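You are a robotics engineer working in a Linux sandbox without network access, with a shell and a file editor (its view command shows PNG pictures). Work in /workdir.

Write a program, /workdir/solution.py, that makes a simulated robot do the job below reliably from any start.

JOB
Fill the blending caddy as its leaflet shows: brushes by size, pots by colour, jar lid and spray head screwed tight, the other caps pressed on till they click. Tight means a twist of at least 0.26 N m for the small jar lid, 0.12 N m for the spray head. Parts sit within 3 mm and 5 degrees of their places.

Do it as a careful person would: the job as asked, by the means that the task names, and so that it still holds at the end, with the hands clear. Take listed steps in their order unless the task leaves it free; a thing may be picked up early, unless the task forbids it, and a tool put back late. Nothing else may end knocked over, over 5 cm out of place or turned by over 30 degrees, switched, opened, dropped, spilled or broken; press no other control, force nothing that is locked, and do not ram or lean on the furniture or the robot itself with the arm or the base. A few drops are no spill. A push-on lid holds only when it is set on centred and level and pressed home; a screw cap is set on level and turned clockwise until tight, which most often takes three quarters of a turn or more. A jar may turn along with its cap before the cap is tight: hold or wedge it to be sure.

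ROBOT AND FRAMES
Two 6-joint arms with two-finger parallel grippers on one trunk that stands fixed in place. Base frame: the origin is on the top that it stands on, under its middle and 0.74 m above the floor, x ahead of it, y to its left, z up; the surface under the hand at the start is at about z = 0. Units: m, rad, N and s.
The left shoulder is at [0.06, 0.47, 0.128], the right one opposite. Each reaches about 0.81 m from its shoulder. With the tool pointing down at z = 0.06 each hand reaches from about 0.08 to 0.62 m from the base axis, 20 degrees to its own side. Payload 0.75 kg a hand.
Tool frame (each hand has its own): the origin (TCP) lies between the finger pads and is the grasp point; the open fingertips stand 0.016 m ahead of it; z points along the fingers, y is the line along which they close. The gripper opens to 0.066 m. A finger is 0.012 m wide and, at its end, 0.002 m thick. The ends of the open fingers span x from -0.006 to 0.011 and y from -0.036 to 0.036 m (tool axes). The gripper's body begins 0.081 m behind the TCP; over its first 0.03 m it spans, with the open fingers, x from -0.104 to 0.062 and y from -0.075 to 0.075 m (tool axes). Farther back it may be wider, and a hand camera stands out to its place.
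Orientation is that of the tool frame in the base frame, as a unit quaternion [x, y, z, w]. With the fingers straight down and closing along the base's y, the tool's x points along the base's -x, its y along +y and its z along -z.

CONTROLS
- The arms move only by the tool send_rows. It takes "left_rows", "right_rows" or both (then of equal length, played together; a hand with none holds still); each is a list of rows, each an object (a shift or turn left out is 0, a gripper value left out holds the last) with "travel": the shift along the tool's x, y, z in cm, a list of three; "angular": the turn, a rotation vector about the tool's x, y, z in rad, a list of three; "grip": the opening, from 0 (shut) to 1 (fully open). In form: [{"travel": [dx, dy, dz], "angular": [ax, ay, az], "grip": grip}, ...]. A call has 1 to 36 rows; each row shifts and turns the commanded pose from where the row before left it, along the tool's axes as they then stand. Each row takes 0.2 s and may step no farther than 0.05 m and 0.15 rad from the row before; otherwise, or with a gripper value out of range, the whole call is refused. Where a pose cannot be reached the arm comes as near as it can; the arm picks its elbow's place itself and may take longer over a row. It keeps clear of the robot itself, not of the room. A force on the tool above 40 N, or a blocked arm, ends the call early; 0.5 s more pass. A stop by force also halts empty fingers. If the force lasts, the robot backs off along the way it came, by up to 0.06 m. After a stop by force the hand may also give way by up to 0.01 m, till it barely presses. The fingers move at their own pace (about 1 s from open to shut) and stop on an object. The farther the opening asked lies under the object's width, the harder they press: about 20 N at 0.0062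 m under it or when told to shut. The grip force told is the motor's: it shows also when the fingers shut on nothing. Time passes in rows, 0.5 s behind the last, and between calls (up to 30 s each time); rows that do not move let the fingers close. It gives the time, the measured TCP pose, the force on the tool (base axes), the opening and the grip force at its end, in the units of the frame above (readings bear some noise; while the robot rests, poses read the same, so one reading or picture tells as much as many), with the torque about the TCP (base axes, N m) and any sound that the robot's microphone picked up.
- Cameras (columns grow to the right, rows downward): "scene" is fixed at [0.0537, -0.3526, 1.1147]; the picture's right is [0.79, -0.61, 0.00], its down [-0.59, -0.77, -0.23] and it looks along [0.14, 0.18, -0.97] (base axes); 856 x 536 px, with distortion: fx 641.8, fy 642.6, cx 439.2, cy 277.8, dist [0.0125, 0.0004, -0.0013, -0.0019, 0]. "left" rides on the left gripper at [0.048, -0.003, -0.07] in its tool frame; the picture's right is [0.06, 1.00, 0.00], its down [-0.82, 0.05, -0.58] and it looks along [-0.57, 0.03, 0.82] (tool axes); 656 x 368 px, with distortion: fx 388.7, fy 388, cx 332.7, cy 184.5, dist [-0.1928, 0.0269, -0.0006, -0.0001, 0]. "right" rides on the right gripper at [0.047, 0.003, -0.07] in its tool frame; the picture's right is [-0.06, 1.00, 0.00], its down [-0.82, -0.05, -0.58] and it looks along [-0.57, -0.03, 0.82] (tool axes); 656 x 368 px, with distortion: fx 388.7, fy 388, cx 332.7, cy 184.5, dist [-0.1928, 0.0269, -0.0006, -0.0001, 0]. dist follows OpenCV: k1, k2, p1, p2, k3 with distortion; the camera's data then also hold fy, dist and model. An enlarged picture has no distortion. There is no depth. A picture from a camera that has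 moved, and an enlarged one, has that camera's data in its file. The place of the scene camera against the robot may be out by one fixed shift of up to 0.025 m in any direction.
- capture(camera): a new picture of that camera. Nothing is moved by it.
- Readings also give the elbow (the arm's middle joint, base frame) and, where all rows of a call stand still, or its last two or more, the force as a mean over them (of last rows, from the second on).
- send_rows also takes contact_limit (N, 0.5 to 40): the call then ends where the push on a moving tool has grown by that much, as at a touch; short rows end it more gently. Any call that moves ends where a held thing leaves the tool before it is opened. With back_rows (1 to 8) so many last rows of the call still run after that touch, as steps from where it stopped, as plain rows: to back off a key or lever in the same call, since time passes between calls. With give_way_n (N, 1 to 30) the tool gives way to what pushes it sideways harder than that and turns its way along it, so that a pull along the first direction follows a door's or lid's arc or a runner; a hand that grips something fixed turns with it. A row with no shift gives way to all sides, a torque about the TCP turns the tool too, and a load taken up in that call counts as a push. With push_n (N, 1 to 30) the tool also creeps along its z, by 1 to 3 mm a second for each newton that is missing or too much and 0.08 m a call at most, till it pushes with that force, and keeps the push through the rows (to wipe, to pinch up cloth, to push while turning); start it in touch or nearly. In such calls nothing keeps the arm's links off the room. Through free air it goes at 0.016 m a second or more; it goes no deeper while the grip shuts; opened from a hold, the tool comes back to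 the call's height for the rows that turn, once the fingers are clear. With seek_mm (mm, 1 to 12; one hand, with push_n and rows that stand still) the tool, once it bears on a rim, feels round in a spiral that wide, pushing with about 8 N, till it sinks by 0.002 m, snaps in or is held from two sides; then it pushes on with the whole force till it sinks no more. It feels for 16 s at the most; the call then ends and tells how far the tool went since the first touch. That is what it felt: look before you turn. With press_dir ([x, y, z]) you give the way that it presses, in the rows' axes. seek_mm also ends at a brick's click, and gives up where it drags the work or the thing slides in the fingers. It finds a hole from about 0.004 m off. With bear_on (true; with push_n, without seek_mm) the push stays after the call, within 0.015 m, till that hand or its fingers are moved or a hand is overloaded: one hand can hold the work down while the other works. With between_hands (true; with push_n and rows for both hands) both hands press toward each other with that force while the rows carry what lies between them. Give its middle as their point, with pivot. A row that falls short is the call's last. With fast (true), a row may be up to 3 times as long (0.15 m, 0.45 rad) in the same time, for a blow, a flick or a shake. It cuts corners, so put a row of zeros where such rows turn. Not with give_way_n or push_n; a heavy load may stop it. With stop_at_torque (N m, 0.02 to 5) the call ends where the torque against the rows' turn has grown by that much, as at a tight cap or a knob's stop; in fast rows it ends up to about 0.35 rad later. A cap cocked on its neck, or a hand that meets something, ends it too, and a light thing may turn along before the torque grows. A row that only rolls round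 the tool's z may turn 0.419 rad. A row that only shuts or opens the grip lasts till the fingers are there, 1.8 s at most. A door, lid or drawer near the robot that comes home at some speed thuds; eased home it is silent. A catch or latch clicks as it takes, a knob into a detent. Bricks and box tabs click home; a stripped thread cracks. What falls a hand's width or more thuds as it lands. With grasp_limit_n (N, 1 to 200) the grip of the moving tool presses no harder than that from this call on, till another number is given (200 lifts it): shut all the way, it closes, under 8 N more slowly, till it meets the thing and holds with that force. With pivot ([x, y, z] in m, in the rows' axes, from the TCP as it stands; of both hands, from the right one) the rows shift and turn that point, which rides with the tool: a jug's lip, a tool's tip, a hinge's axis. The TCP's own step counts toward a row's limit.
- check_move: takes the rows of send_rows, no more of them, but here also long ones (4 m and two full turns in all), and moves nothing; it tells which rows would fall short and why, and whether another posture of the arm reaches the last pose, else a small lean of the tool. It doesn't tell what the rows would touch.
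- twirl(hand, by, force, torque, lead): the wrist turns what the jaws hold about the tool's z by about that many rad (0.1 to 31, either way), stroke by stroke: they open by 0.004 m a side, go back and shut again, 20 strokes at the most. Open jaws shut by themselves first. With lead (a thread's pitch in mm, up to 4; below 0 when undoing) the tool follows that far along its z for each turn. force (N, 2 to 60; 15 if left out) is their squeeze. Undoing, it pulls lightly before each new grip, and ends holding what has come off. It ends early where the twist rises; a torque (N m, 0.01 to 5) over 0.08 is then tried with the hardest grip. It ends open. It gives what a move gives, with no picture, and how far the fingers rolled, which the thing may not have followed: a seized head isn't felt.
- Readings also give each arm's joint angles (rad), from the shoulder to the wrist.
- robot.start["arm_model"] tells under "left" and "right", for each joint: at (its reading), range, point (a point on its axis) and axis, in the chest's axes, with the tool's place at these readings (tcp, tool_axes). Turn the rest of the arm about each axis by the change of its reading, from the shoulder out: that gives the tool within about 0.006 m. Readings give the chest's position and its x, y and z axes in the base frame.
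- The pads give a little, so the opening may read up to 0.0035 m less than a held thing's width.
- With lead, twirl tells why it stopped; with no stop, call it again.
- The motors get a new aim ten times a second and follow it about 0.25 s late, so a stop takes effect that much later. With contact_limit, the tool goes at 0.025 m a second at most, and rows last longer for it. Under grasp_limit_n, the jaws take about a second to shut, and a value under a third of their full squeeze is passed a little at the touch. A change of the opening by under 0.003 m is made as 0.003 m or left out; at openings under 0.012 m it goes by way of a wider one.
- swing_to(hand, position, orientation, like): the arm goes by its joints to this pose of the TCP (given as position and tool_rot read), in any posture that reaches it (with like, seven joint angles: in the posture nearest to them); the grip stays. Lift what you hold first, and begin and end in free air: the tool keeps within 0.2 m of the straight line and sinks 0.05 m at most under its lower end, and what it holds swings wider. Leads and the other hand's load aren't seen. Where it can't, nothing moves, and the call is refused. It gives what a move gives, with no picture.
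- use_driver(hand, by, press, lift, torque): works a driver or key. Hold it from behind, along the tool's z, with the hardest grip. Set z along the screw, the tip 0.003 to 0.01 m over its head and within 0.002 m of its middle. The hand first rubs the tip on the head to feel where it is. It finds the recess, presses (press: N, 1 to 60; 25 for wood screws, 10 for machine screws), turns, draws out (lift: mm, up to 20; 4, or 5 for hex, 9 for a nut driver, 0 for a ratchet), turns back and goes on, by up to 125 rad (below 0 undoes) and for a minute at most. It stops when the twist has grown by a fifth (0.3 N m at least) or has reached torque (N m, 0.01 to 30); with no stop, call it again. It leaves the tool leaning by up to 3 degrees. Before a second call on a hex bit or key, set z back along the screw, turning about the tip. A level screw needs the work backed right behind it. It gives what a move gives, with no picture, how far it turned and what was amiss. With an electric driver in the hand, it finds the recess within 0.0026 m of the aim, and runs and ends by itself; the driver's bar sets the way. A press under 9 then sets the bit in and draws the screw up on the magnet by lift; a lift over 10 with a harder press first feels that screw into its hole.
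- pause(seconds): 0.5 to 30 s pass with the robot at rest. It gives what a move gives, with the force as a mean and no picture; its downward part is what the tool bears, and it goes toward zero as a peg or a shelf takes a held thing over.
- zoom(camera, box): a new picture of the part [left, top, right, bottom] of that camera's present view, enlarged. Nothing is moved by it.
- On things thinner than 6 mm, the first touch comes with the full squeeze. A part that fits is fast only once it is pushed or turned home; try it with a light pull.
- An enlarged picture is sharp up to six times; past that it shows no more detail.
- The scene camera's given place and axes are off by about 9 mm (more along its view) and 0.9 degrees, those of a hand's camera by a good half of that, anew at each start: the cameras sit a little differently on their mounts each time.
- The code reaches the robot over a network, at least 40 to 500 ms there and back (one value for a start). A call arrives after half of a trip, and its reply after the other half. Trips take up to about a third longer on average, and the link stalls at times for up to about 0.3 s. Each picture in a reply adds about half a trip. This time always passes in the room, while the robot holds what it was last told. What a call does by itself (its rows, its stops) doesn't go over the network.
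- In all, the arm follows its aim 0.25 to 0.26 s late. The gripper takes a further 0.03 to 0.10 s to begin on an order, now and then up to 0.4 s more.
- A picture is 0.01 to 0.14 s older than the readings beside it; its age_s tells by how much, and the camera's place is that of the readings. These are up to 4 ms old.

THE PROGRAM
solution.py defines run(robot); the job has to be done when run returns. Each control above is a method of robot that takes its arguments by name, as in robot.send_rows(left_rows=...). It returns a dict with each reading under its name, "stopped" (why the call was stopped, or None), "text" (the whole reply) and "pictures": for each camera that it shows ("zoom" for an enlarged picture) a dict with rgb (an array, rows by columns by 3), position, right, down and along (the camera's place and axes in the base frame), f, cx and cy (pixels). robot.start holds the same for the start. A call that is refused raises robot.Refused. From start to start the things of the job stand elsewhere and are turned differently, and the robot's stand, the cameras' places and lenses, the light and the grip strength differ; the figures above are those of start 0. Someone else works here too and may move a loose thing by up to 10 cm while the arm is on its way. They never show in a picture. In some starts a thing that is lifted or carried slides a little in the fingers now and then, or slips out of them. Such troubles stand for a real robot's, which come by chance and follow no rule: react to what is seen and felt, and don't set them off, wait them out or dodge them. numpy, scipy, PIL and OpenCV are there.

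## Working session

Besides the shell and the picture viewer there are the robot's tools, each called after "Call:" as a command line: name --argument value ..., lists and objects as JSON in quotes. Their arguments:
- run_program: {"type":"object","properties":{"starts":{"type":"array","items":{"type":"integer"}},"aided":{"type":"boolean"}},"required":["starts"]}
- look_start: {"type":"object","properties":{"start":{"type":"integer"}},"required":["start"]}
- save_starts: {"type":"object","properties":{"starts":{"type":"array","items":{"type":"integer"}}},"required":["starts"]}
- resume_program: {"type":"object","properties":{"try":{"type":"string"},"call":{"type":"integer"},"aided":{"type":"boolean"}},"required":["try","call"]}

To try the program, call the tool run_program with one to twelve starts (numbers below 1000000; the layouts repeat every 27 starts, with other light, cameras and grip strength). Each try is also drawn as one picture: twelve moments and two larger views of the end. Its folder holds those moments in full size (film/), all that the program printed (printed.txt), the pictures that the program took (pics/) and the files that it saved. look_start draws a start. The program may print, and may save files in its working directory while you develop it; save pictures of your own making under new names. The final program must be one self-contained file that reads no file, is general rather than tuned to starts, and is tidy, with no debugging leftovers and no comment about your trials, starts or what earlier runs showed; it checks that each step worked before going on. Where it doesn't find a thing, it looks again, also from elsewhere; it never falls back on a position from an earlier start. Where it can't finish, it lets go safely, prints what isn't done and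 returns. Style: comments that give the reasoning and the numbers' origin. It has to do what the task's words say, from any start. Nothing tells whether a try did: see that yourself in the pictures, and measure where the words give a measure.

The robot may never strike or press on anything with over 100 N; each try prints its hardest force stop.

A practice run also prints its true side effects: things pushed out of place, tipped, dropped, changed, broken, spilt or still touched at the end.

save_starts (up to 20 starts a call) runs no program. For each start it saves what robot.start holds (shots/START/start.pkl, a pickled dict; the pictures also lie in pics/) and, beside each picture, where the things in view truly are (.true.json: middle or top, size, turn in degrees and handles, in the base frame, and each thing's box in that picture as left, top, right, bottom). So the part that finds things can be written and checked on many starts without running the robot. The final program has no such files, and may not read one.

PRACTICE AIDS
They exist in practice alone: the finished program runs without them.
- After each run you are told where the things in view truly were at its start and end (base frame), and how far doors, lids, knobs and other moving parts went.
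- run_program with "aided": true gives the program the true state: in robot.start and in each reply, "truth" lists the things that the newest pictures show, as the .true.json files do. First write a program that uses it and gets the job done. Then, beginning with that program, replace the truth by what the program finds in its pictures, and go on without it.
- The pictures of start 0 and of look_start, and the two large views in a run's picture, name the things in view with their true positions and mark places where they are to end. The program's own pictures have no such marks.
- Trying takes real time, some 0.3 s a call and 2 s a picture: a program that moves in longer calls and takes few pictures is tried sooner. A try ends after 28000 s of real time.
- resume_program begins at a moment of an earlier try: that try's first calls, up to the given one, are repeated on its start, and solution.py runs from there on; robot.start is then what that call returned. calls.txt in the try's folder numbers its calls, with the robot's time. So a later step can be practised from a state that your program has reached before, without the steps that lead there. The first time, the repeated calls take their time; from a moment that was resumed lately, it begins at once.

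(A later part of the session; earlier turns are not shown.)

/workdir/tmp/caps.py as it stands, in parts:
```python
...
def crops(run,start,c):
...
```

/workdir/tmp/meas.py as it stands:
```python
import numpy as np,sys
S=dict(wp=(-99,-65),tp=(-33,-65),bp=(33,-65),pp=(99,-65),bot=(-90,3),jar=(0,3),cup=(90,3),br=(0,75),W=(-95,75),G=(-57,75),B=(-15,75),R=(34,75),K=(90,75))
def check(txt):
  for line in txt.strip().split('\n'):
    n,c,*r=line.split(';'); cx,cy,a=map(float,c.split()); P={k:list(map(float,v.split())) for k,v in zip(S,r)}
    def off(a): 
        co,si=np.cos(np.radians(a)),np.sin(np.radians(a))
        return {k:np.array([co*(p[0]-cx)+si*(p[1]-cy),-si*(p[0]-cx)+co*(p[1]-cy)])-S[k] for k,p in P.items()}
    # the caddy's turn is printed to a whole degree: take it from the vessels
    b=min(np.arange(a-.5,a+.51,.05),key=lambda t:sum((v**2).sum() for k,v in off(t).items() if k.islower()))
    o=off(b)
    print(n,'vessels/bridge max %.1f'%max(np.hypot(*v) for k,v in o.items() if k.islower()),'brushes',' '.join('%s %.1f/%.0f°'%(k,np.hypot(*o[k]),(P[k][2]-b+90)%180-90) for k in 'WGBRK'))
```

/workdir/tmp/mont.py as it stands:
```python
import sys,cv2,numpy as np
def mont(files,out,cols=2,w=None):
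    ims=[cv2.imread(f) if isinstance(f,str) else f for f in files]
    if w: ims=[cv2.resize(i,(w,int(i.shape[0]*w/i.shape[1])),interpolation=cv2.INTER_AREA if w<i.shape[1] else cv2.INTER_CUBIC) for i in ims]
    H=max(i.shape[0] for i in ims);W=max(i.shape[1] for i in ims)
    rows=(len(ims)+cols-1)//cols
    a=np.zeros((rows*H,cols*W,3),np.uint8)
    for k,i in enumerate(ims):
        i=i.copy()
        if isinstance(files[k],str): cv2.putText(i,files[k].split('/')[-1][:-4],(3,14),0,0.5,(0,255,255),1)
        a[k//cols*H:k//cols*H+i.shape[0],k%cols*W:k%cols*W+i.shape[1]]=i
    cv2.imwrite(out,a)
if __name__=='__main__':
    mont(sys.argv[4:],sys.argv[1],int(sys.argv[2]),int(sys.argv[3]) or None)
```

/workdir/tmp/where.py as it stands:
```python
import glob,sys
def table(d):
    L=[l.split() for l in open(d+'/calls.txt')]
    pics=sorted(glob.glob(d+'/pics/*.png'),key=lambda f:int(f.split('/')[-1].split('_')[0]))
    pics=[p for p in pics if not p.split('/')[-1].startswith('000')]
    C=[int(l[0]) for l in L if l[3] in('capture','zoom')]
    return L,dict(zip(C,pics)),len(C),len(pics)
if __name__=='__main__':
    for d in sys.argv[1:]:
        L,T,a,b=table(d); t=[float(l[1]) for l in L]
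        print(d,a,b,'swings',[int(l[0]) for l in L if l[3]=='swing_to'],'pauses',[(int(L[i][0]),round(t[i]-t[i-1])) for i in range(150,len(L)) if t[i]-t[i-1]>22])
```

View /workdir/tmp/m1.png

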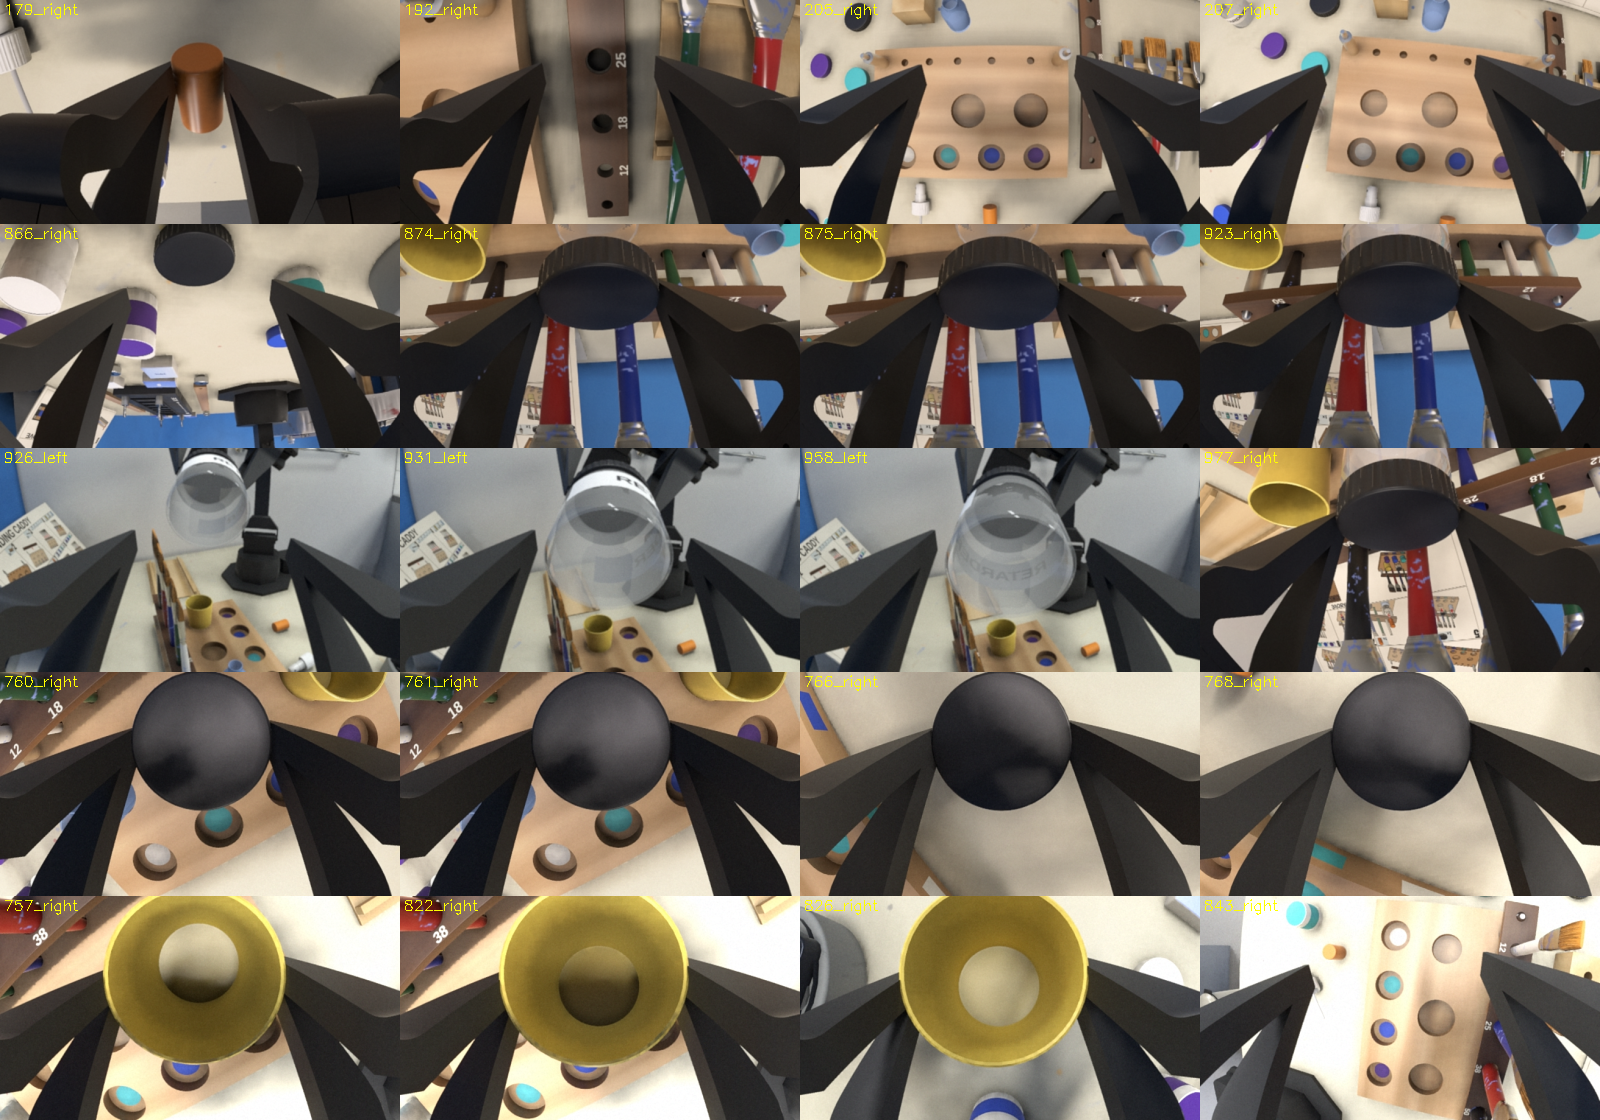

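Call:
run_program --starts '[1022,1023,1024,1025,1026,1027,1028,1029,1030,1031,1032,1033]' --aided false

```text
start 1022: the program ran to its end; ended at 2083 s after 1373 calls; force stops 0; side effects: none; picture: runs/072_start1022/film.png
truly, at the start (base frame, m): blending caddy middle [0.295, -0.27, 0.045], turned -90.0 degrees; white paint pot middle [0.227, -0.086, 0.022], turned -96.0 degrees; teal paint pot middle [0.175, -0.014, 0.022], turned -127.0 degrees; blue paint pot middle [0.056, -0.123, 0.022], turned -136.0 degrees; purple paint pot middle [0.288, -0.005, 0.022], turned -91.0 degrees; small mist bottle middle [0.541, -0.104, 0.037], turned -96.0 degrees; small retarder jar middle [0.39, 0.087, 0.031], turned -105.0 degrees; rinse cup middle [0.552, -0.241, 0.033], turned 151.0 degrees; brush bridge middle [0.334, -0.469, 0.005], turned 0.0 degrees; white blending brush middle [0.316, -0.628, 0.018], turned 91.0 degrees; green blending brush middle [0.315, -0.525, 0.019], turned 91.0 degrees; blue blending brush middle [0.321, -0.735, 0.02], turned 91.0 degrees; red blending brush middle [0.32, -0.578, 0.021], turned 91.0 degrees; black blending brush middle [0.325, -0.682, 0.021], turned 91.0 degrees; white pot lid middle [0.304, 0.089, 0.006], turned -86.0 degrees; teal pot lid middle [0.375, -0.085, 0.006], turned -97.0 degrees
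truly, at the end (base frame, m): blending caddy middle [0.295, -0.27, 0.045], turned -90.0 degrees; white paint pot middle [0.23, -0.171, 0.034], turned -51.0 degrees; teal paint pot middle [0.231, -0.237, 0.034], turned 157.0 degrees; blue paint pot middle [0.229, -0.302, 0.034], turned -166.0 degrees; purple paint pot middle [0.229, -0.368, 0.034], turned -151.0 degrees; small mist bottle middle [0.298, -0.179, 0.049], turned 52.0 degrees; small retarder jar middle [0.297, -0.269, 0.043], turned 61.0 degrees; rinse cup middle [0.298, -0.36, 0.045], turned -179.0 degrees; brush bridge middle [0.37, -0.27, 0.079], turned -90.0 degrees; white blending brush middle [0.37, -0.175, 0.116], turned 90.0 degrees; green blending brush middle [0.369, -0.213, 0.117], turned 91.0 degrees; blue blending brush middle [0.369, -0.254, 0.119], turned 91.0 degrees; red blending brush middle [0.369, -0.304, 0.122], turned 90.0 degrees; black blending brush middle [0.37, -0.36, 0.124], turned 90.0 degrees; white pot lid middle [0.23, -0.171, 0.053], turned 169.0 degrees; teal pot lid middle [0.231, -0.237, 0.053], turned -98.0 degrees
The closed jar is tight: 0.40 N m.
The closed bottle is tight: 0.26 N m.
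The caddy is filled.

start 1023: the program ran to its end; ended at 1996 s after 1413 calls; force stops 0; side effects: none; picture: runs/072_start1023/film.png
truly, at the start (base frame, m): blending caddy middle [0.272, -0.17, 0.045], turned 93.0 degrees; white paint pot middle [0.294, 0.02, 0.022], turned -82.0 degrees; teal paint pot middle [0.089, 0.033, 0.022], turned -95.0 degrees; blue paint pot middle [0.07, -0.065, 0.022], turned 121.0 degrees; purple paint pot middle [0.185, 0.034, 0.022], turned -89.0 degrees; small mist bottle middle [0.496, 0.242, 0.037], turned 2.0 degrees; small retarder jar middle [0.435, 0.138, 0.031], turned -71.0 degrees; rinse cup middle [0.61, 0.015, 0.033], turned 90.0 degrees; brush bridge middle [0.334, -0.357, 0.005], turned 0.0 degrees; white blending brush middle [0.349, -0.52, 0.018], turned 87.0 degrees; green blending brush middle [0.357, -0.418, 0.019], turned 87.0 degrees; blue blending brush middle [0.346, -0.627, 0.02], turned 87.0 degrees; red blending brush middle [0.358, -0.471, 0.021], turned 87.0 degrees; black blending brush middle [0.355, -0.575, 0.021], turned 87.0 degrees; white pot lid middle [0.323, 0.19, 0.006], turned -65.0 degrees; teal pot lid middle [0.419, 0.003, 0.006], turned -106.0 degrees
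truly, at the end (base frame, m): blending caddy middle [0.272, -0.17, 0.045], turned 93.0 degrees; white paint pot middle [0.342, -0.265, 0.034], turned -34.0 degrees; teal paint pot middle [0.339, -0.198, 0.034], turned -106.0 degrees; blue paint pot middle [0.336, -0.133, 0.034], turned 151.0 degrees; purple paint pot middle [0.332, -0.067, 0.034], turned -84.0 degrees; small mist bottle middle [0.275, -0.26, 0.049], turned 36.0 degrees; small retarder jar middle [0.269, -0.171, 0.043], turned 31.0 degrees; rinse cup middle [0.264, -0.08, 0.045], turned 5.0 degrees; brush bridge middle [0.198, -0.174, 0.079], turned 93.0 degrees; white blending brush middle [0.203, -0.27, 0.116], turned -86.0 degrees; green blending brush middle [0.201, -0.232, 0.117], turned -87.0 degrees; blue blending brush middle [0.2, -0.19, 0.119], turned -87.0 degrees; red blending brush middle [0.196, -0.141, 0.122], turned -86.0 degrees; black blending brush middle [0.192, -0.084, 0.124], turned -86.0 degrees; white pot lid middle [0.342, -0.265, 0.053], turned 104.0 degrees; teal pot lid middle [0.339, -0.198, 0.053], turned -13.0 degrees
The closed jar is tight: 0.37 N m.
The closed bottle is tight: 0.22 N m.
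The caddy is filled.

start 1024: the program ran to its end; ended at 2526 s after 1728 calls; force stops 0; side effects: none; picture: runs/072_start1024/film.png
truly, at the start (base frame, m): blending caddy middle [0.295, -0.12, 0.045], turned -90.0 degrees; white paint pot middle [0.14, -0.031, 0.022], turned 23.0 degrees; teal paint pot middle [0.056, 0.089, 0.022], turned 160.0 degrees; blue paint pot middle [0.141, 0.085, 0.022], turned -98.0 degrees; purple paint pot middle [0.221, 0.108, 0.022], turned 170.0 degrees; small mist bottle middle [0.559, 0.152, 0.037], turned -12.0 degrees; small retarder jar middle [0.352, 0.212, 0.031], turned -75.0 degrees; rinse cup middle [0.537, 0.28, 0.033], turned -119.0 degrees; brush bridge middle [0.345, -0.308, 0.005], turned 0.0 degrees; white blending brush middle [0.292, -0.468, 0.018], turned 83.0 degrees; green blending brush middle [0.305, -0.366, 0.019], turned 83.0 degrees; blue blending brush middle [0.282, -0.574, 0.02], turned 83.0 degrees; red blending brush middle [0.304, -0.419, 0.021], turned 83.0 degrees; black blending brush middle [0.294, -0.522, 0.021], turned 83.0 degrees; white pot lid middle [0.257, 0.183, 0.006], turned 51.0 degrees; teal pot lid middle [0.314, 0.074, 0.006], turned 161.0 degrees
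truly, at the end (base frame, m): blending caddy middle [0.295, -0.12, 0.045], turned -90.0 degrees; white paint pot middle [0.23, -0.022, 0.034], turned 23.0 degrees; teal paint pot middle [0.229, -0.088, 0.034], turned 124.0 degrees; blue paint pot middle [0.231, -0.153, 0.034], turned 172.0 degrees; purple paint pot middle [0.23, -0.22, 0.034], turned 69.0 degrees; small mist bottle middle [0.298, -0.03, 0.049], turned 86.0 degrees; small retarder jar middle [0.297, -0.121, 0.043], turned 0.0 degrees; rinse cup middle [0.297, -0.21, 0.045], turned 62.0 degrees; brush bridge middle [0.37, -0.121, 0.079], turned -90.0 degrees; white blending brush middle [0.371, -0.026, 0.116], turned 91.0 degrees; green blending brush middle [0.369, -0.065, 0.117], turned 89.0 degrees; blue blending brush middle [0.37, -0.107, 0.119], turned 90.0 degrees; red blending brush middle [0.371, -0.155, 0.122], turned 90.0 degrees; black blending brush middle [0.369, -0.211, 0.124], turned 90.0 degrees; white pot lid middle [0.23, -0.022, 0.053], turned -54.0 degrees; teal pot lid middle [0.229, -0.088, 0.053], turned 145.0 degrees
The closed jar is tight: 0.38 N m.
Trouble: the closed jar is not seen in its seat.
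The closed bottle is tight: 0.21 N m.
Trouble: the teal pot is not where it was.
Trouble: the left arm was stopped: stopped in row 4 (left hand): the held thing left the tool; the commanded pose is now the measured one.
Trouble: the caddy is not where it was.
The caddy is filled.

start 1025: the program ran to its end; ended at 2103 s after 1520 calls; force stops 0; side effects: none; picture: runs/072_start1025/film.png
truly, at the start (base frame, m): blending caddy middle [0.212, -0.233, 0.045], turned -176.0 degrees; white paint pot middle [0.297, -0.072, 0.022], turned 102.0 degrees; teal paint pot middle [0.164, 0.046, 0.022], turned 170.0 degrees; blue paint pot middle [0.235, -0.079, 0.022], turned 11.0 degrees; purple paint pot middle [0.25, 0.005, 0.022], turned 127.0 degrees; small mist bottle middle [0.566, -0.095, 0.037], turned 159.0 degrees; small retarder jar middle [0.469, 0.16, 0.031], turned -37.0 degrees; rinse cup middle [0.508, 0.034, 0.033], turned -8.0 degrees; brush bridge middle [0.316, -0.405, 0.005], turned -6.0 degrees; white blending brush middle [0.318, -0.574, 0.018], turned 90.0 degrees; green blending brush middle [0.319, -0.471, 0.019], turned 90.0 degrees; blue blending brush middle [0.322, -0.681, 0.02], turned 90.0 degrees; red blending brush middle [0.324, -0.524, 0.021], turned 90.0 degrees; black blending brush middle [0.327, -0.628, 0.021], turned 90.0 degrees; white pot lid middle [0.241, 0.091, 0.006], turned -94.0 degrees; teal pot lid middle [0.364, -0.034, 0.006], turned -94.0 degrees
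truly, at the end (base frame, m): blending caddy middle [0.212, -0.234, 0.045], turned -176.0 degrees; white paint pot middle [0.306, -0.163, 0.034], turned 106.0 degrees; teal paint pot middle [0.24, -0.167, 0.034], turned 40.0 degrees; blue paint pot middle [0.175, -0.171, 0.034], turned 15.0 degrees; purple paint pot middle [0.109, -0.177, 0.034], turned 146.0 degrees; small mist bottle middle [0.301, -0.231, 0.049], turned -149.0 degrees; small retarder jar middle [0.212, -0.236, 0.043], turned -31.0 degrees; rinse cup middle [0.122, -0.243, 0.045], turned -157.0 degrees; brush bridge middle [0.217, -0.309, 0.079], turned -176.0 degrees; white blending brush middle [0.312, -0.303, 0.116], turned -176.0 degrees; green blending brush middle [0.275, -0.306, 0.117], turned -176.0 degrees; blue blending brush middle [0.232, -0.308, 0.119], turned -176.0 degrees; red blending brush middle [0.184, -0.312, 0.122], turned -177.0 degrees; black blending brush middle [0.128, -0.315, 0.124], turned 4.0 degrees; white pot lid middle [0.306, -0.163, 0.053], turned 166.0 degrees; teal pot lid middle [0.24, -0.167, 0.053], turned 45.0 degrees
Trouble: the jar is not where it was.
The closed jar is tight: 0.35 N m.
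The closed bottle is tight: 0.24 N m.
The caddy is filled.

start 1026: the program ran to its end; ended at 2314 s after 1503 calls; force stops 0; side effects: none; picture: runs/072_start1026/film.png
truly, at the start (base frame, m): blending caddy middle [0.295, -0.17, 0.045], turned -90.0 degrees; white paint pot middle [0.265, 0.032, 0.022], turned -83.0 degrees; teal paint pot middle [0.208, 0.104, 0.022], turned -146.0 degrees; blue paint pot middle [0.17, 0.043, 0.022], turned -89.0 degrees; purple paint pot middle [0.282, 0.102, 0.022], turned -91.0 degrees; small mist bottle middle [0.459, 0.052, 0.037], turned -173.0 degrees; small retarder jar middle [0.407, 0.203, 0.031], turned -96.0 degrees; rinse cup middle [0.477, -0.259, 0.033], turned -83.0 degrees; brush bridge middle [0.345, -0.355, 0.005], turned 0.0 degrees; white blending brush middle [0.343, -0.514, 0.018], turned 88.0 degrees; green blending brush middle [0.348, -0.411, 0.019], turned 88.0 degrees; blue blending brush middle [0.341, -0.621, 0.02], turned 88.0 degrees; red blending brush middle [0.351, -0.465, 0.021], turned 88.0 degrees; black blending brush middle [0.349, -0.569, 0.021], turned 88.0 degrees; white pot lid middle [0.309, 0.18, 0.006], turned -82.0 degrees; teal pot lid middle [0.357, 0.02, 0.006], turned -90.0 degrees
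truly, at the end (base frame, m): blending caddy middle [0.295, -0.17, 0.045], turned -90.0 degrees; white paint pot middle [0.23, -0.072, 0.034], turned -160.0 degrees; teal paint pot middle [0.229, -0.137, 0.034], turned 124.0 degrees; blue paint pot middle [0.23, -0.202, 0.034], turned -60.0 degrees; purple paint pot middle [0.23, -0.269, 0.034], turned 127.0 degrees; small mist bottle middle [0.298, -0.081, 0.049], turned -14.0 degrees; small retarder jar middle [0.297, -0.17, 0.043], turned 78.0 degrees; rinse cup middle [0.297, -0.26, 0.045], turned -98.0 degrees; brush bridge middle [0.37, -0.17, 0.079], turned -90.0 degrees; white blending brush middle [0.369, -0.076, 0.116], turned 90.0 degrees; green blending brush middle [0.369, -0.113, 0.117], turned 89.0 degrees; blue blending brush middle [0.37, -0.156, 0.119], turned 90.0 degrees; red blending brush middle [0.37, -0.203, 0.122], turned 92.0 degrees; black blending brush middle [0.37, -0.259, 0.124], turned 90.0 degrees; white pot lid middle [0.23, -0.072, 0.053], turned 158.0 degrees; teal pot lid middle [0.229, -0.137, 0.053], turned 1.0 degrees
Trouble: the jar is not where it was.
The closed jar is tight: 0.56 N m.
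The closed bottle is tight: 0.22 N m.
Trouble: the right arm was stopped: stopped in row 5 (right hand): the held thing left the tool; the commanded pose is now the measured one.
The caddy is filled.

start 1027: the program ran to its end; ended at 2562 s after 1550 calls; force stops 0; side effects: none; picture: runs/072_start1027/film.png
truly, at the start (base frame, m): blending caddy middle [0.295, -0.17, 0.045], turned -90.0 degrees; white paint pot middle [0.274, 0.019, 0.022], turned -104.0 degrees; teal paint pot middle [0.152, 0.087, 0.022], turned 11.0 degrees; blue paint pot middle [0.047, -0.141, 0.022], turned -145.0 degrees; purple paint pot middle [0.232, 0.094, 0.022], turned -112.0 degrees; small mist bottle middle [0.568, 0.124, 0.037], turned -173.0 degrees; small retarder jar middle [0.35, 0.189, 0.031], turned -89.0 degrees; rinse cup middle [0.557, -0.008, 0.033], turned -86.0 degrees; brush bridge middle [0.345, -0.355, 0.005], turned 0.0 degrees; white blending brush middle [0.32, -0.521, 0.018], turned 101.0 degrees; green blending brush middle [0.301, -0.419, 0.019], turned 101.0 degrees; blue blending brush middle [0.343, -0.625, 0.02], turned 101.0 degrees; red blending brush middle [0.316, -0.47, 0.021], turned 101.0 degrees; black blending brush middle [0.338, -0.572, 0.021], turned 101.0 degrees; white pot lid middle [0.273, 0.184, 0.006], turned -84.0 degrees; teal pot lid middle [0.376, 0.028, 0.006], turned -95.0 degrees
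truly, at the end (base frame, m): blending caddy middle [0.295, -0.17, 0.045], turned -90.0 degrees; white paint pot middle [0.23, -0.072, 0.034], turned -165.0 degrees; teal paint pot middle [0.23, -0.138, 0.034], turned -79.0 degrees; blue paint pot middle [0.23, -0.202, 0.034], turned -146.0 degrees; purple paint pot middle [0.229, -0.269, 0.034], turned 146.0 degrees; small mist bottle middle [0.299, -0.08, 0.049], turned -65.0 degrees; small retarder jar middle [0.299, -0.17, 0.043], turned 71.0 degrees; rinse cup middle [0.297, -0.26, 0.045], turned 49.0 degrees; brush bridge middle [0.37, -0.17, 0.079], turned -90.0 degrees; white blending brush middle [0.371, -0.076, 0.116], turned 90.0 degrees; green blending brush middle [0.369, -0.113, 0.117], turned 90.0 degrees; blue blending brush middle [0.369, -0.154, 0.119], turned 89.0 degrees; red blending brush middle [0.369, -0.204, 0.122], turned 90.0 degrees; black blending brush middle [0.369, -0.26, 0.124], turned 90.0 degrees; white pot lid middle [0.23, -0.072, 0.053], turned 157.0 degrees; teal pot lid middle [0.23, -0.138, 0.053], turned -4.0 degrees
The closed jar is tight: 0.37 N m.
The closed bottle is tight: 0.47 N m.
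The caddy is filled.

start 1028: the program ran to its end; ended at 2063 s after 1334 calls; force stops 0; side effects: none; picture: runs/072_start1028/film.png
truly, at the start (base frame, m): blending caddy middle [0.295, -0.12, 0.045], turned -90.0 degrees; white paint pot middle [0.278, 0.084, 0.022], turned -91.0 degrees; teal paint pot middle [0.107, 0.133, 0.022], turned -99.0 degrees; blue paint pot middle [0.193, 0.101, 0.022], turned 59.0 degrees; purple paint pot middle [0.284, 0.147, 0.022], turned -96.0 degrees; small mist bottle middle [0.516, 0.252, 0.037], turned 174.0 degrees; small retarder jar middle [0.425, 0.217, 0.031], turned -115.0 degrees; rinse cup middle [0.096, -0.084, 0.033], turned -145.0 degrees; brush bridge middle [0.328, -0.305, 0.005], turned -1.0 degrees; white blending brush middle [0.367, -0.462, 0.018], turned 93.0 degrees; green blending brush middle [0.364, -0.36, 0.019], turned 93.0 degrees; blue blending brush middle [0.376, -0.569, 0.02], turned 93.0 degrees; red blending brush middle [0.371, -0.412, 0.021], turned 93.0 degrees; black blending brush middle [0.379, -0.516, 0.021], turned 93.0 degrees; white pot lid middle [0.333, 0.248, 0.006], turned -109.0 degrees; teal pot lid middle [0.376, 0.068, 0.006], turned -98.0 degrees
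truly, at the end (base frame, m): blending caddy middle [0.295, -0.12, 0.045], turned -90.0 degrees; white paint pot middle [0.229, -0.021, 0.034], turned -93.0 degrees; teal paint pot middle [0.23, -0.088, 0.034], turned 157.0 degrees; blue paint pot middle [0.23, -0.153, 0.034], turned -46.0 degrees; purple paint pot middle [0.23, -0.219, 0.034], turned 145.0 degrees; small mist bottle middle [0.298, -0.031, 0.049], turned -151.0 degrees; small retarder jar middle [0.299, -0.12, 0.043], turned 111.0 degrees; rinse cup middle [0.297, -0.21, 0.045], turned -85.0 degrees; brush bridge middle [0.369, -0.12, 0.079], turned -90.0 degrees; white blending brush middle [0.368, -0.026, 0.116], turned 91.0 degrees; green blending brush middle [0.368, -0.064, 0.117], turned 90.0 degrees; blue blending brush middle [0.368, -0.105, 0.119], turned 90.0 degrees; red blending brush middle [0.369, -0.154, 0.122], turned 91.0 degrees; black blending brush middle [0.369, -0.21, 0.124], turned 90.0 degrees; white pot lid middle [0.229, -0.021, 0.053], turned 146.0 degrees; teal pot lid middle [0.23, -0.088, 0.053], turned -113.0 degrees
The closed jar is tight: 1.13 N m.
The closed bottle is tight: 0.31 N m.
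The caddy is filled.

start 1029: the program ran to its end; ended at 3365 s after 2360 calls; force stops 0; side effects: none; picture: runs/072_start1029/film.png
truly, at the start (base frame, m): blending caddy middle [0.256, -0.122, 0.045], turned -94.0 degrees; white paint pot middle [0.191, 0.068, 0.022], turned -170.0 degrees; teal paint pot middle [0.157, 0.129, 0.022], turned 7.0 degrees; blue paint pot middle [0.051, -0.102, 0.022], turned -154.0 degrees; purple paint pot middle [0.134, 0.069, 0.022], turned -87.0 degrees; small mist bottle middle [0.55, 0.081, 0.037], turned -28.0 degrees; small retarder jar middle [0.385, 0.235, 0.031], turned 24.0 degrees; rinse cup middle [0.521, -0.058, 0.033], turned -119.0 degrees; brush bridge middle [0.259, -0.313, 0.005], turned 0.0 degrees; white blending brush middle [0.32, -0.469, 0.018], turned 89.0 degrees; green blending brush middle [0.324, -0.366, 0.019], turned 89.0 degrees; blue blending brush middle [0.32, -0.576, 0.02], turned 89.0 degrees; red blending brush middle [0.327, -0.419, 0.021], turned 89.0 degrees; black blending brush middle [0.327, -0.523, 0.021], turned 89.0 degrees; white pot lid middle [0.214, 0.229, 0.006], turned -88.0 degrees; teal pot lid middle [0.36, 0.076, 0.006], turned -94.0 degrees
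truly, at the end (base frame, m): blending caddy middle [0.256, -0.122, 0.045], turned -94.0 degrees; white paint pot middle [0.198, -0.018, 0.034], turned 114.0 degrees; teal paint pot middle [0.193, -0.085, 0.034], turned -116.0 degrees; blue paint pot middle [0.19, -0.15, 0.034], turned -53.0 degrees; purple paint pot middle [0.185, -0.217, 0.034], turned -165.0 degrees; small mist bottle middle [0.265, -0.033, 0.049], turned 103.0 degrees; small retarder jar middle [0.258, -0.121, 0.043], turned -126.0 degrees; rinse cup middle [0.253, -0.212, 0.045], turned 177.0 degrees; brush bridge middle [0.331, -0.127, 0.079], turned -94.0 degrees; white blending brush middle [0.337, -0.031, 0.116], turned 89.0 degrees; green blending brush middle [0.334, -0.069, 0.117], turned 86.0 degrees; blue blending brush middle [0.332, -0.111, 0.119], turned 87.0 degrees; red blending brush middle [0.329, -0.162, 0.122], turned -94.0 degrees; black blending brush middle [0.326, -0.216, 0.124], turned 86.0 degrees; white pot lid middle [0.198, -0.018, 0.053], turned 148.0 degrees; teal pot lid middle [0.193, -0.085, 0.053], turned 19.0 degrees
Trouble: the right arm was stopped: stopped in row 8 (right hand): the held thing left the tool; the commanded pose is now the measured one.
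Trouble: the right arm fell short by 0.032 m.
Trouble: the red brush is not where it was.
Trouble: the fingers of the right hand have run into something.
Trouble: the red brush is not where it was.
Trouble: the green brush is not where it was.
Trouble: the green brush does not go in.
Trouble: something is in the way under the green brush.
Trouble: something is in the way under the green brush.
The closed jar is tight: 0.37 N m.
The closed bottle is tight: 0.39 N m.
The caddy is filled.

start 1030: the program ran to its end; ended at 2289 s after 1709 calls; force stops 0; side effects: none; picture: runs/072_start1030/film.png
truly, at the start (base frame, m): blending caddy middle [0.301, -0.172, 0.045], turned -89.0 degrees; white paint pot middle [0.272, 0.036, 0.022], turned -86.0 degrees; teal paint pot middle [0.095, 0.094, 0.022], turned -169.0 degrees; blue paint pot middle [0.21, 0.059, 0.022], turned -109.0 degrees; purple paint pot middle [0.292, 0.094, 0.022], turned -87.0 degrees; small mist bottle middle [0.151, -0.031, 0.037], turned -20.0 degrees; small retarder jar middle [0.336, 0.168, 0.031], turned -159.0 degrees; rinse cup middle [0.502, 0.069, 0.033], turned 18.0 degrees; brush bridge middle [0.345, -0.355, 0.005], turned 0.0 degrees; white blending brush middle [0.31, -0.514, 0.018], turned 88.0 degrees; green blending brush middle [0.314, -0.411, 0.019], turned 88.0 degrees; blue blending brush middle [0.309, -0.621, 0.02], turned 88.0 degrees; red blending brush middle [0.317, -0.464, 0.021], turned 88.0 degrees; black blending brush middle [0.317, -0.568, 0.021], turned 88.0 degrees; white pot lid middle [0.246, 0.175, 0.006], turned 147.0 degrees; teal pot lid middle [0.405, 0.024, 0.006], turned -66.0 degrees
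truly, at the end (base frame, m): blending caddy middle [0.301, -0.171, 0.045], turned -89.0 degrees; white paint pot middle [0.234, -0.073, 0.034], turned -162.0 degrees; teal paint pot middle [0.236, -0.14, 0.034], turned 118.0 degrees; blue paint pot middle [0.236, -0.205, 0.034], turned 179.0 degrees; purple paint pot middle [0.239, -0.271, 0.034], turned 170.0 degrees; small mist bottle middle [0.302, -0.081, 0.049], turned 120.0 degrees; small retarder jar middle [0.303, -0.171, 0.043], turned -74.0 degrees; rinse cup middle [0.306, -0.262, 0.045], turned -115.0 degrees; brush bridge middle [0.375, -0.169, 0.079], turned -89.0 degrees; white blending brush middle [0.373, -0.075, 0.116], turned 91.0 degrees; green blending brush middle [0.373, -0.113, 0.117], turned 89.0 degrees; blue blending brush middle [0.375, -0.154, 0.119], turned 92.0 degrees; red blending brush middle [0.376, -0.203, 0.122], turned 92.0 degrees; black blending brush middle [0.377, -0.259, 0.124], turned 91.0 degrees; white pot lid middle [0.234, -0.073, 0.053], turned 30.0 degrees; teal pot lid middle [0.236, -0.14, 0.053], turned -9.0 degrees
Trouble: the jar does not go in.
The closed jar is tight: 0.37 N m.
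The closed bottle is tight: 0.38 N m.
The caddy is filled.

start 1031: the program ran to its end; ended at 2107 s after 1294 calls; force stops 0; side effects: none; picture: runs/072_start1031/film.png
truly, at the start (base frame, m): blending caddy middle [0.256, -0.121, 0.045], turned -90.0 degrees; white paint pot middle [0.238, 0.065, 0.022], turned -88.0 degrees; teal paint pot middle [0.054, 0.092, 0.022], turned -108.0 degrees; blue paint pot middle [0.139, 0.099, 0.022], turned 142.0 degrees; purple paint pot middle [0.221, 0.148, 0.022], turned -106.0 degrees; small mist bottle middle [0.008, 0.245, 0.037], turned -82.0 degrees; small retarder jar middle [0.341, 0.26, 0.031], turned -179.0 degrees; rinse cup middle [0.306, 0.18, 0.033], turned -4.0 degrees; brush bridge middle [0.278, -0.299, 0.005], turned 0.0 degrees; white blending brush middle [0.287, -0.461, 0.018], turned 92.0 degrees; green blending brush middle [0.284, -0.358, 0.019], turned 92.0 degrees; blue blending brush middle [0.294, -0.568, 0.02], turned 92.0 degrees; red blending brush middle [0.29, -0.411, 0.021], turned 92.0 degrees; black blending brush middle [0.297, -0.514, 0.021], turned 92.0 degrees; white pot lid middle [0.222, 0.233, 0.006], turned -89.0 degrees; teal pot lid middle [0.351, 0.087, 0.006], turned -89.0 degrees
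truly, at the end (base frame, m): blending caddy middle [0.256, -0.121, 0.045], turned -90.0 degrees; white paint pot middle [0.19, -0.023, 0.034], turned -24.0 degrees; teal paint pot middle [0.191, -0.088, 0.034], turned -3.0 degrees; blue paint pot middle [0.19, -0.154, 0.034], turned 39.0 degrees; purple paint pot middle [0.19, -0.22, 0.034], turned 135.0 degrees; small mist bottle middle [0.259, -0.031, 0.049], turned -151.0 degrees; small retarder jar middle [0.258, -0.121, 0.043], turned 44.0 degrees; rinse cup middle [0.259, -0.211, 0.045], turned -108.0 degrees; brush bridge middle [0.33, -0.121, 0.079], turned -90.0 degrees; white blending brush middle [0.33, -0.027, 0.116], turned 90.0 degrees; green blending brush middle [0.329, -0.065, 0.117], turned 90.0 degrees; blue blending brush middle [0.33, -0.107, 0.119], turned 90.0 degrees; red blending brush middle [0.329, -0.155, 0.122], turned 91.0 degrees; black blending brush middle [0.33, -0.212, 0.124], turned 90.0 degrees; white pot lid middle [0.19, -0.023, 0.053], turned 153.0 degrees; teal pot lid middle [0.191, -0.088, 0.053], turned -119.0 degrees
The closed jar is tight: 0.36 N m.
The closed bottle is tight: 0.21 N m.
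The caddy is filled.

start 1032: the program ran to its end; ended at 2059 s after 1419 calls; force stops 0; side effects: none; picture: runs/072_start1032/film.png
truly, at the start (base frame, m): blending caddy middle [0.295, -0.22, 0.045], turned -90.0 degrees; white paint pot middle [0.295, 0.049, 0.022], turned 167.0 degrees; teal paint pot middle [0.136, 0.025, 0.022], turned 13.0 degrees; blue paint pot middle [0.129, -0.078, 0.022], turned -3.0 degrees; purple paint pot middle [0.243, -0.012, 0.022], turned 101.0 degrees; small mist bottle middle [0.603, -0.058, 0.037], turned 23.0 degrees; small retarder jar middle [0.358, 0.109, 0.031], turned -89.0 degrees; rinse cup middle [0.467, 0.213, 0.033], turned 143.0 degrees; brush bridge middle [0.288, -0.407, 0.005], turned -1.0 degrees; white blending brush middle [0.37, -0.571, 0.018], turned 84.0 degrees; green blending brush middle [0.383, -0.468, 0.019], turned 84.0 degrees; blue blending brush middle [0.361, -0.677, 0.02], turned 84.0 degrees; red blending brush middle [0.382, -0.521, 0.021], turned 84.0 degrees; black blending brush middle [0.373, -0.625, 0.021], turned 84.0 degrees; white pot lid middle [0.264, 0.113, 0.006], turned 9.0 degrees; teal pot lid middle [0.354, -0.025, 0.006], turned -74.0 degrees
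truly, at the end (base frame, m): blending caddy middle [0.295, -0.219, 0.045], turned -90.0 degrees; white paint pot middle [0.229, -0.12, 0.034], turned 47.0 degrees; teal paint pot middle [0.229, -0.186, 0.034], turned -92.0 degrees; blue paint pot middle [0.229, -0.251, 0.034], turned -17.0 degrees; purple paint pot middle [0.23, -0.317, 0.034], turned 116.0 degrees; small mist bottle middle [0.297, -0.129, 0.049], turned -147.0 degrees; small retarder jar middle [0.298, -0.22, 0.043], turned 99.0 degrees; rinse cup middle [0.297, -0.309, 0.045], turned 69.0 degrees; brush bridge middle [0.369, -0.219, 0.079], turned -90.0 degrees; white blending brush middle [0.369, -0.124, 0.116], turned 90.0 degrees; green blending brush middle [0.369, -0.16, 0.117], turned 92.0 degrees; blue blending brush middle [0.369, -0.203, 0.119], turned 90.0 degrees; red blending brush middle [0.369, -0.252, 0.122], turned 92.0 degrees; black blending brush middle [0.369, -0.308, 0.124], turned 91.0 degrees; white pot lid middle [0.229, -0.12, 0.053], turned -81.0 degrees; teal pot lid middle [0.229, -0.186, 0.053], turned -106.0 degrees
Trouble: the jar does not sit in the fingers as it should.
The closed jar is tight: 0.40 N m.
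The closed bottle is tight: 0.28 N m.
The caddy is filled.

start 1033: the program ran to its end; ended at 2789 s after 1646 calls; force stops 0; side effects: none; picture: runs/072_start1033/film.png
truly, at the start (base frame, m): blending caddy middle [0.229, -0.172, 0.045], turned -93.0 degrees; white paint pot middle [0.233, 0.024, 0.022], turned -94.0 degrees; teal paint pot middle [0.163, 0.094, 0.022], turned -107.0 degrees; blue paint pot middle [0.085, -0.037, 0.022], turned -70.0 degrees; purple paint pot middle [0.242, 0.091, 0.022], turned 67.0 degrees; small mist bottle middle [0.383, 0.318, 0.037], turned 165.0 degrees; small retarder jar middle [0.336, 0.201, 0.031], turned 7.0 degrees; rinse cup middle [0.506, 0.034, 0.033], turned -12.0 degrees; brush bridge middle [0.295, -0.355, 0.005], turned 0.0 degrees; white blending brush middle [0.315, -0.522, 0.018], turned 96.0 degrees; green blending brush middle [0.306, -0.419, 0.019], turned 96.0 degrees; blue blending brush middle [0.329, -0.628, 0.02], turned 96.0 degrees; red blending brush middle [0.316, -0.472, 0.021], turned 96.0 degrees; black blending brush middle [0.329, -0.575, 0.021], turned 96.0 degrees; white pot lid middle [0.253, 0.185, 0.006], turned -104.0 degrees; teal pot lid middle [0.335, 0.016, 0.006], turned -85.0 degrees
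truly, at the end (base frame, m): blending caddy middle [0.229, -0.172, 0.045], turned -93.0 degrees; white paint pot middle [0.169, -0.071, 0.034], turned -109.0 degrees; teal paint pot middle [0.166, -0.135, 0.034], turned 162.0 degrees; blue paint pot middle [0.162, -0.202, 0.034], turned 138.0 degrees; purple paint pot middle [0.16, -0.268, 0.034], turned -41.0 degrees; small mist bottle middle [0.236, -0.082, 0.049], turned -159.0 degrees; small retarder jar middle [0.233, -0.172, 0.043], turned -140.0 degrees; rinse cup middle [0.229, -0.262, 0.045], turned 179.0 degrees; brush bridge middle [0.304, -0.175, 0.079], turned -93.0 degrees; white blending brush middle [0.308, -0.079, 0.116], turned 87.0 degrees; green blending brush middle [0.306, -0.119, 0.117], turned 87.0 degrees; blue blending brush middle [0.305, -0.159, 0.119], turned 87.0 degrees; red blending brush middle [0.302, -0.209, 0.122], turned 89.0 degrees; black blending brush middle [0.299, -0.266, 0.124], turned 88.0 degrees; white pot lid middle [0.169, -0.071, 0.053], turned 134.0 degrees; teal pot lid middle [0.166, -0.135, 0.053], turned -12.0 degrees
The closed jar is tight: 0.39 N m.
The closed bottle is tight: 0.25 N m.
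The caddy is filled.
```

```bash
cd /workdir/tmp; python3 - <<'E'
from meas import check
from caps import *
txt='''
1022;295 -270 -90;230 -171;231 -237;229 -302;229 -368;298 -179;297 -269;298 -360;370 -270;370 -175 90;369 -213 91;369 -254 91;369 -304 90;370 -360 90
1023;272 -170 93;342 -265;339 -198;336 -133;332 -67;275 -260;269 -171;264 -80;198 -174;203 -270 -86;201 -232 -87;200 -190 -87;196 -141 -86;192 -84 -86
1024;295 -120 -90;230 -22;229 -88;231 -153;230 -220;298 -30;297 -121;297 -210;370 -121;371 -26 91;369 -65 89;370 -107 90;371 -155 90;369 -211 90
1025;212 -234 -176;306 -163;240 -167;175 -171;109 -177;301 -231;212 -236;122 -243;217 -309;312 -303 -176;275 -306 -176;232 -308 -176;184 -312 -177;128 -315 4
1026;295 -170 -90;230 -72;229 -137;230 -202;230 -269;298 -81;297 -170;297 -260;370 -170;369 -76 90;369 -113 89;370 -156 90;370 -203 92;370 -259 90
1027;295 -170 -90;230 -72;230 -138;230 -202;229 -269;299 -80;299 -170;297 -260;370 -170;371 -76 90;369 -113 90;369 -154 89;369 -204 90;369 -260 90
1028;295 -120 -90;229 -21;230 -88;230 -153;230 -219;298 -31;299 -120;297 -210;369 -120;368 -26 91;368 -64 90;368 -105 90;369 -154 91;369 -210 90
1029;256 -122 -94;198 -18;193 -85;190 -150;185 -217;265 -33;258 -121;253 -212;331 -127;337 -31 89;334 -69 86;332 -111 87;329 -162 -94;326 -216 86
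1030;301 -171 -89;234 -73;236 -140;236 -205;239 -271;302 -81;303 -171;306 -262;375 -169;373 -75 91;373 -113 89;375 -154 92;376 -203 92;377 -259 91
1031;256 -121 -90;190 -23;191 -88;190 -154;190 -220;259 -31;258 -121;259 -211;330 -121;330 -27 90;329 -65 90;330 -107 90;329 -155 91;330 -212 90
1032;295 -219 -90;229 -120;229 -186;229 -251;230 -317;297 -129;298 -220;297 -309;369 -219;369 -124 90;369 -160 92;369 -203 90;369 -252 92;369 -308 91
1033;229 -172 -93;169 -71;166 -135;162 -202;160 -268;236 -82;233 -172;229 -262;304 -175;308 -79 87;306 -119 87;305 -159 87;302 -209 89;299 -266 88
'''
check(txt)
C={int(l.split(';')[0]):tuple(map(float,l.split(';')[1].split())) for l in txt.strip().split('\n')}
mont([i for s,c in C.items() for i in crops('072',s,c)],'m1.png',6)
E
python3 where.py ../runs/072_start{1024,1026,1028,1029,1030,1032}
```

```text
1022 vessels/bridge max 1.4 brushes W 0.5/0° G 1.3/1° B 1.7/1° R 0.9/0° K 0.5/0°
1023 vessels/bridge max 1.2 brushes W 0.9/1° G 1.0/-0° B 2.1/-0° R 1.0/1° K 0.5/1°
1024 vessels/bridge max 1.4 brushes W 1.6/1° G 2.3/-1° B 2.1/-0° R 1.5/-0° K 1.6/-0°
1025 vessels/bridge max 1.1 brushes W 0.7/0° G 1.5/0° B 0.2/0° R 1.1/-1° K 0.6/0°
1026 vessels/bridge max 1.1 brushes W 1.4/0° G 1.1/-1° B 0.9/0° R 1.1/2° K 1.1/0°
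1027 vessels/bridge max 1.3 brushes W 1.0/0° G 1.2/0° B 1.6/-1° R 0.9/0° K 0.7/0°
1028 vessels/bridge max 1.1 brushes W 2.2/1° G 2.2/-0° B 2.0/-0° R 1.0/1° K 1.1/-0°
1029 vessels/bridge max 1.6 brushes W 1.2/3° G 1.3/-0° B 1.0/1° R 1.2/-0° K 1.4/-0°
1030 vessels/bridge max 1.1 brushes W 1.1/-0° G 1.8/-2° B 0.8/1° R 0.8/1° K 1.0/-0°
1031 vessels/bridge max 1.3 brushes W 1.4/-0° G 2.2/-0° B 1.5/-0° R 2.0/1° K 1.5/-0°
1032 vessels/bridge max 1.4 brushes W 1.1/0° G 2.3/2° B 1.5/0° R 1.4/2° K 1.4/1°
1033 vessels/bridge max 1.3 brushes W 1.4/-0° G 0.8/-0° B 1.4/-0° R 0.5/2° K 1.3/1°
../runs/072_start1024 301 301 swings [1, 3, 736, 752, 769, 1288, 1434, 1577] pauses []
../runs/072_start1026 273 273 swings [1, 3, 1170, 1387, 1423] pauses []
../runs/072_start1028 175 175 swings [1, 3, 610, 1017, 1177, 1211, 1282] pauses []
../runs/072_start1029 461 461 swings [1, 3, 259, 301, 444, 1282, 1293, 1304, 2049, 2310] pauses [(348, 29), (435, 38), (561, 34)]
../runs/072_start1030 226 226 swings [1, 3, 840, 1000, 1552, 1622] pauses []
../runs/072_start1032 206 206 swings [1, 3, 651, 774, 1124] pauses []
```

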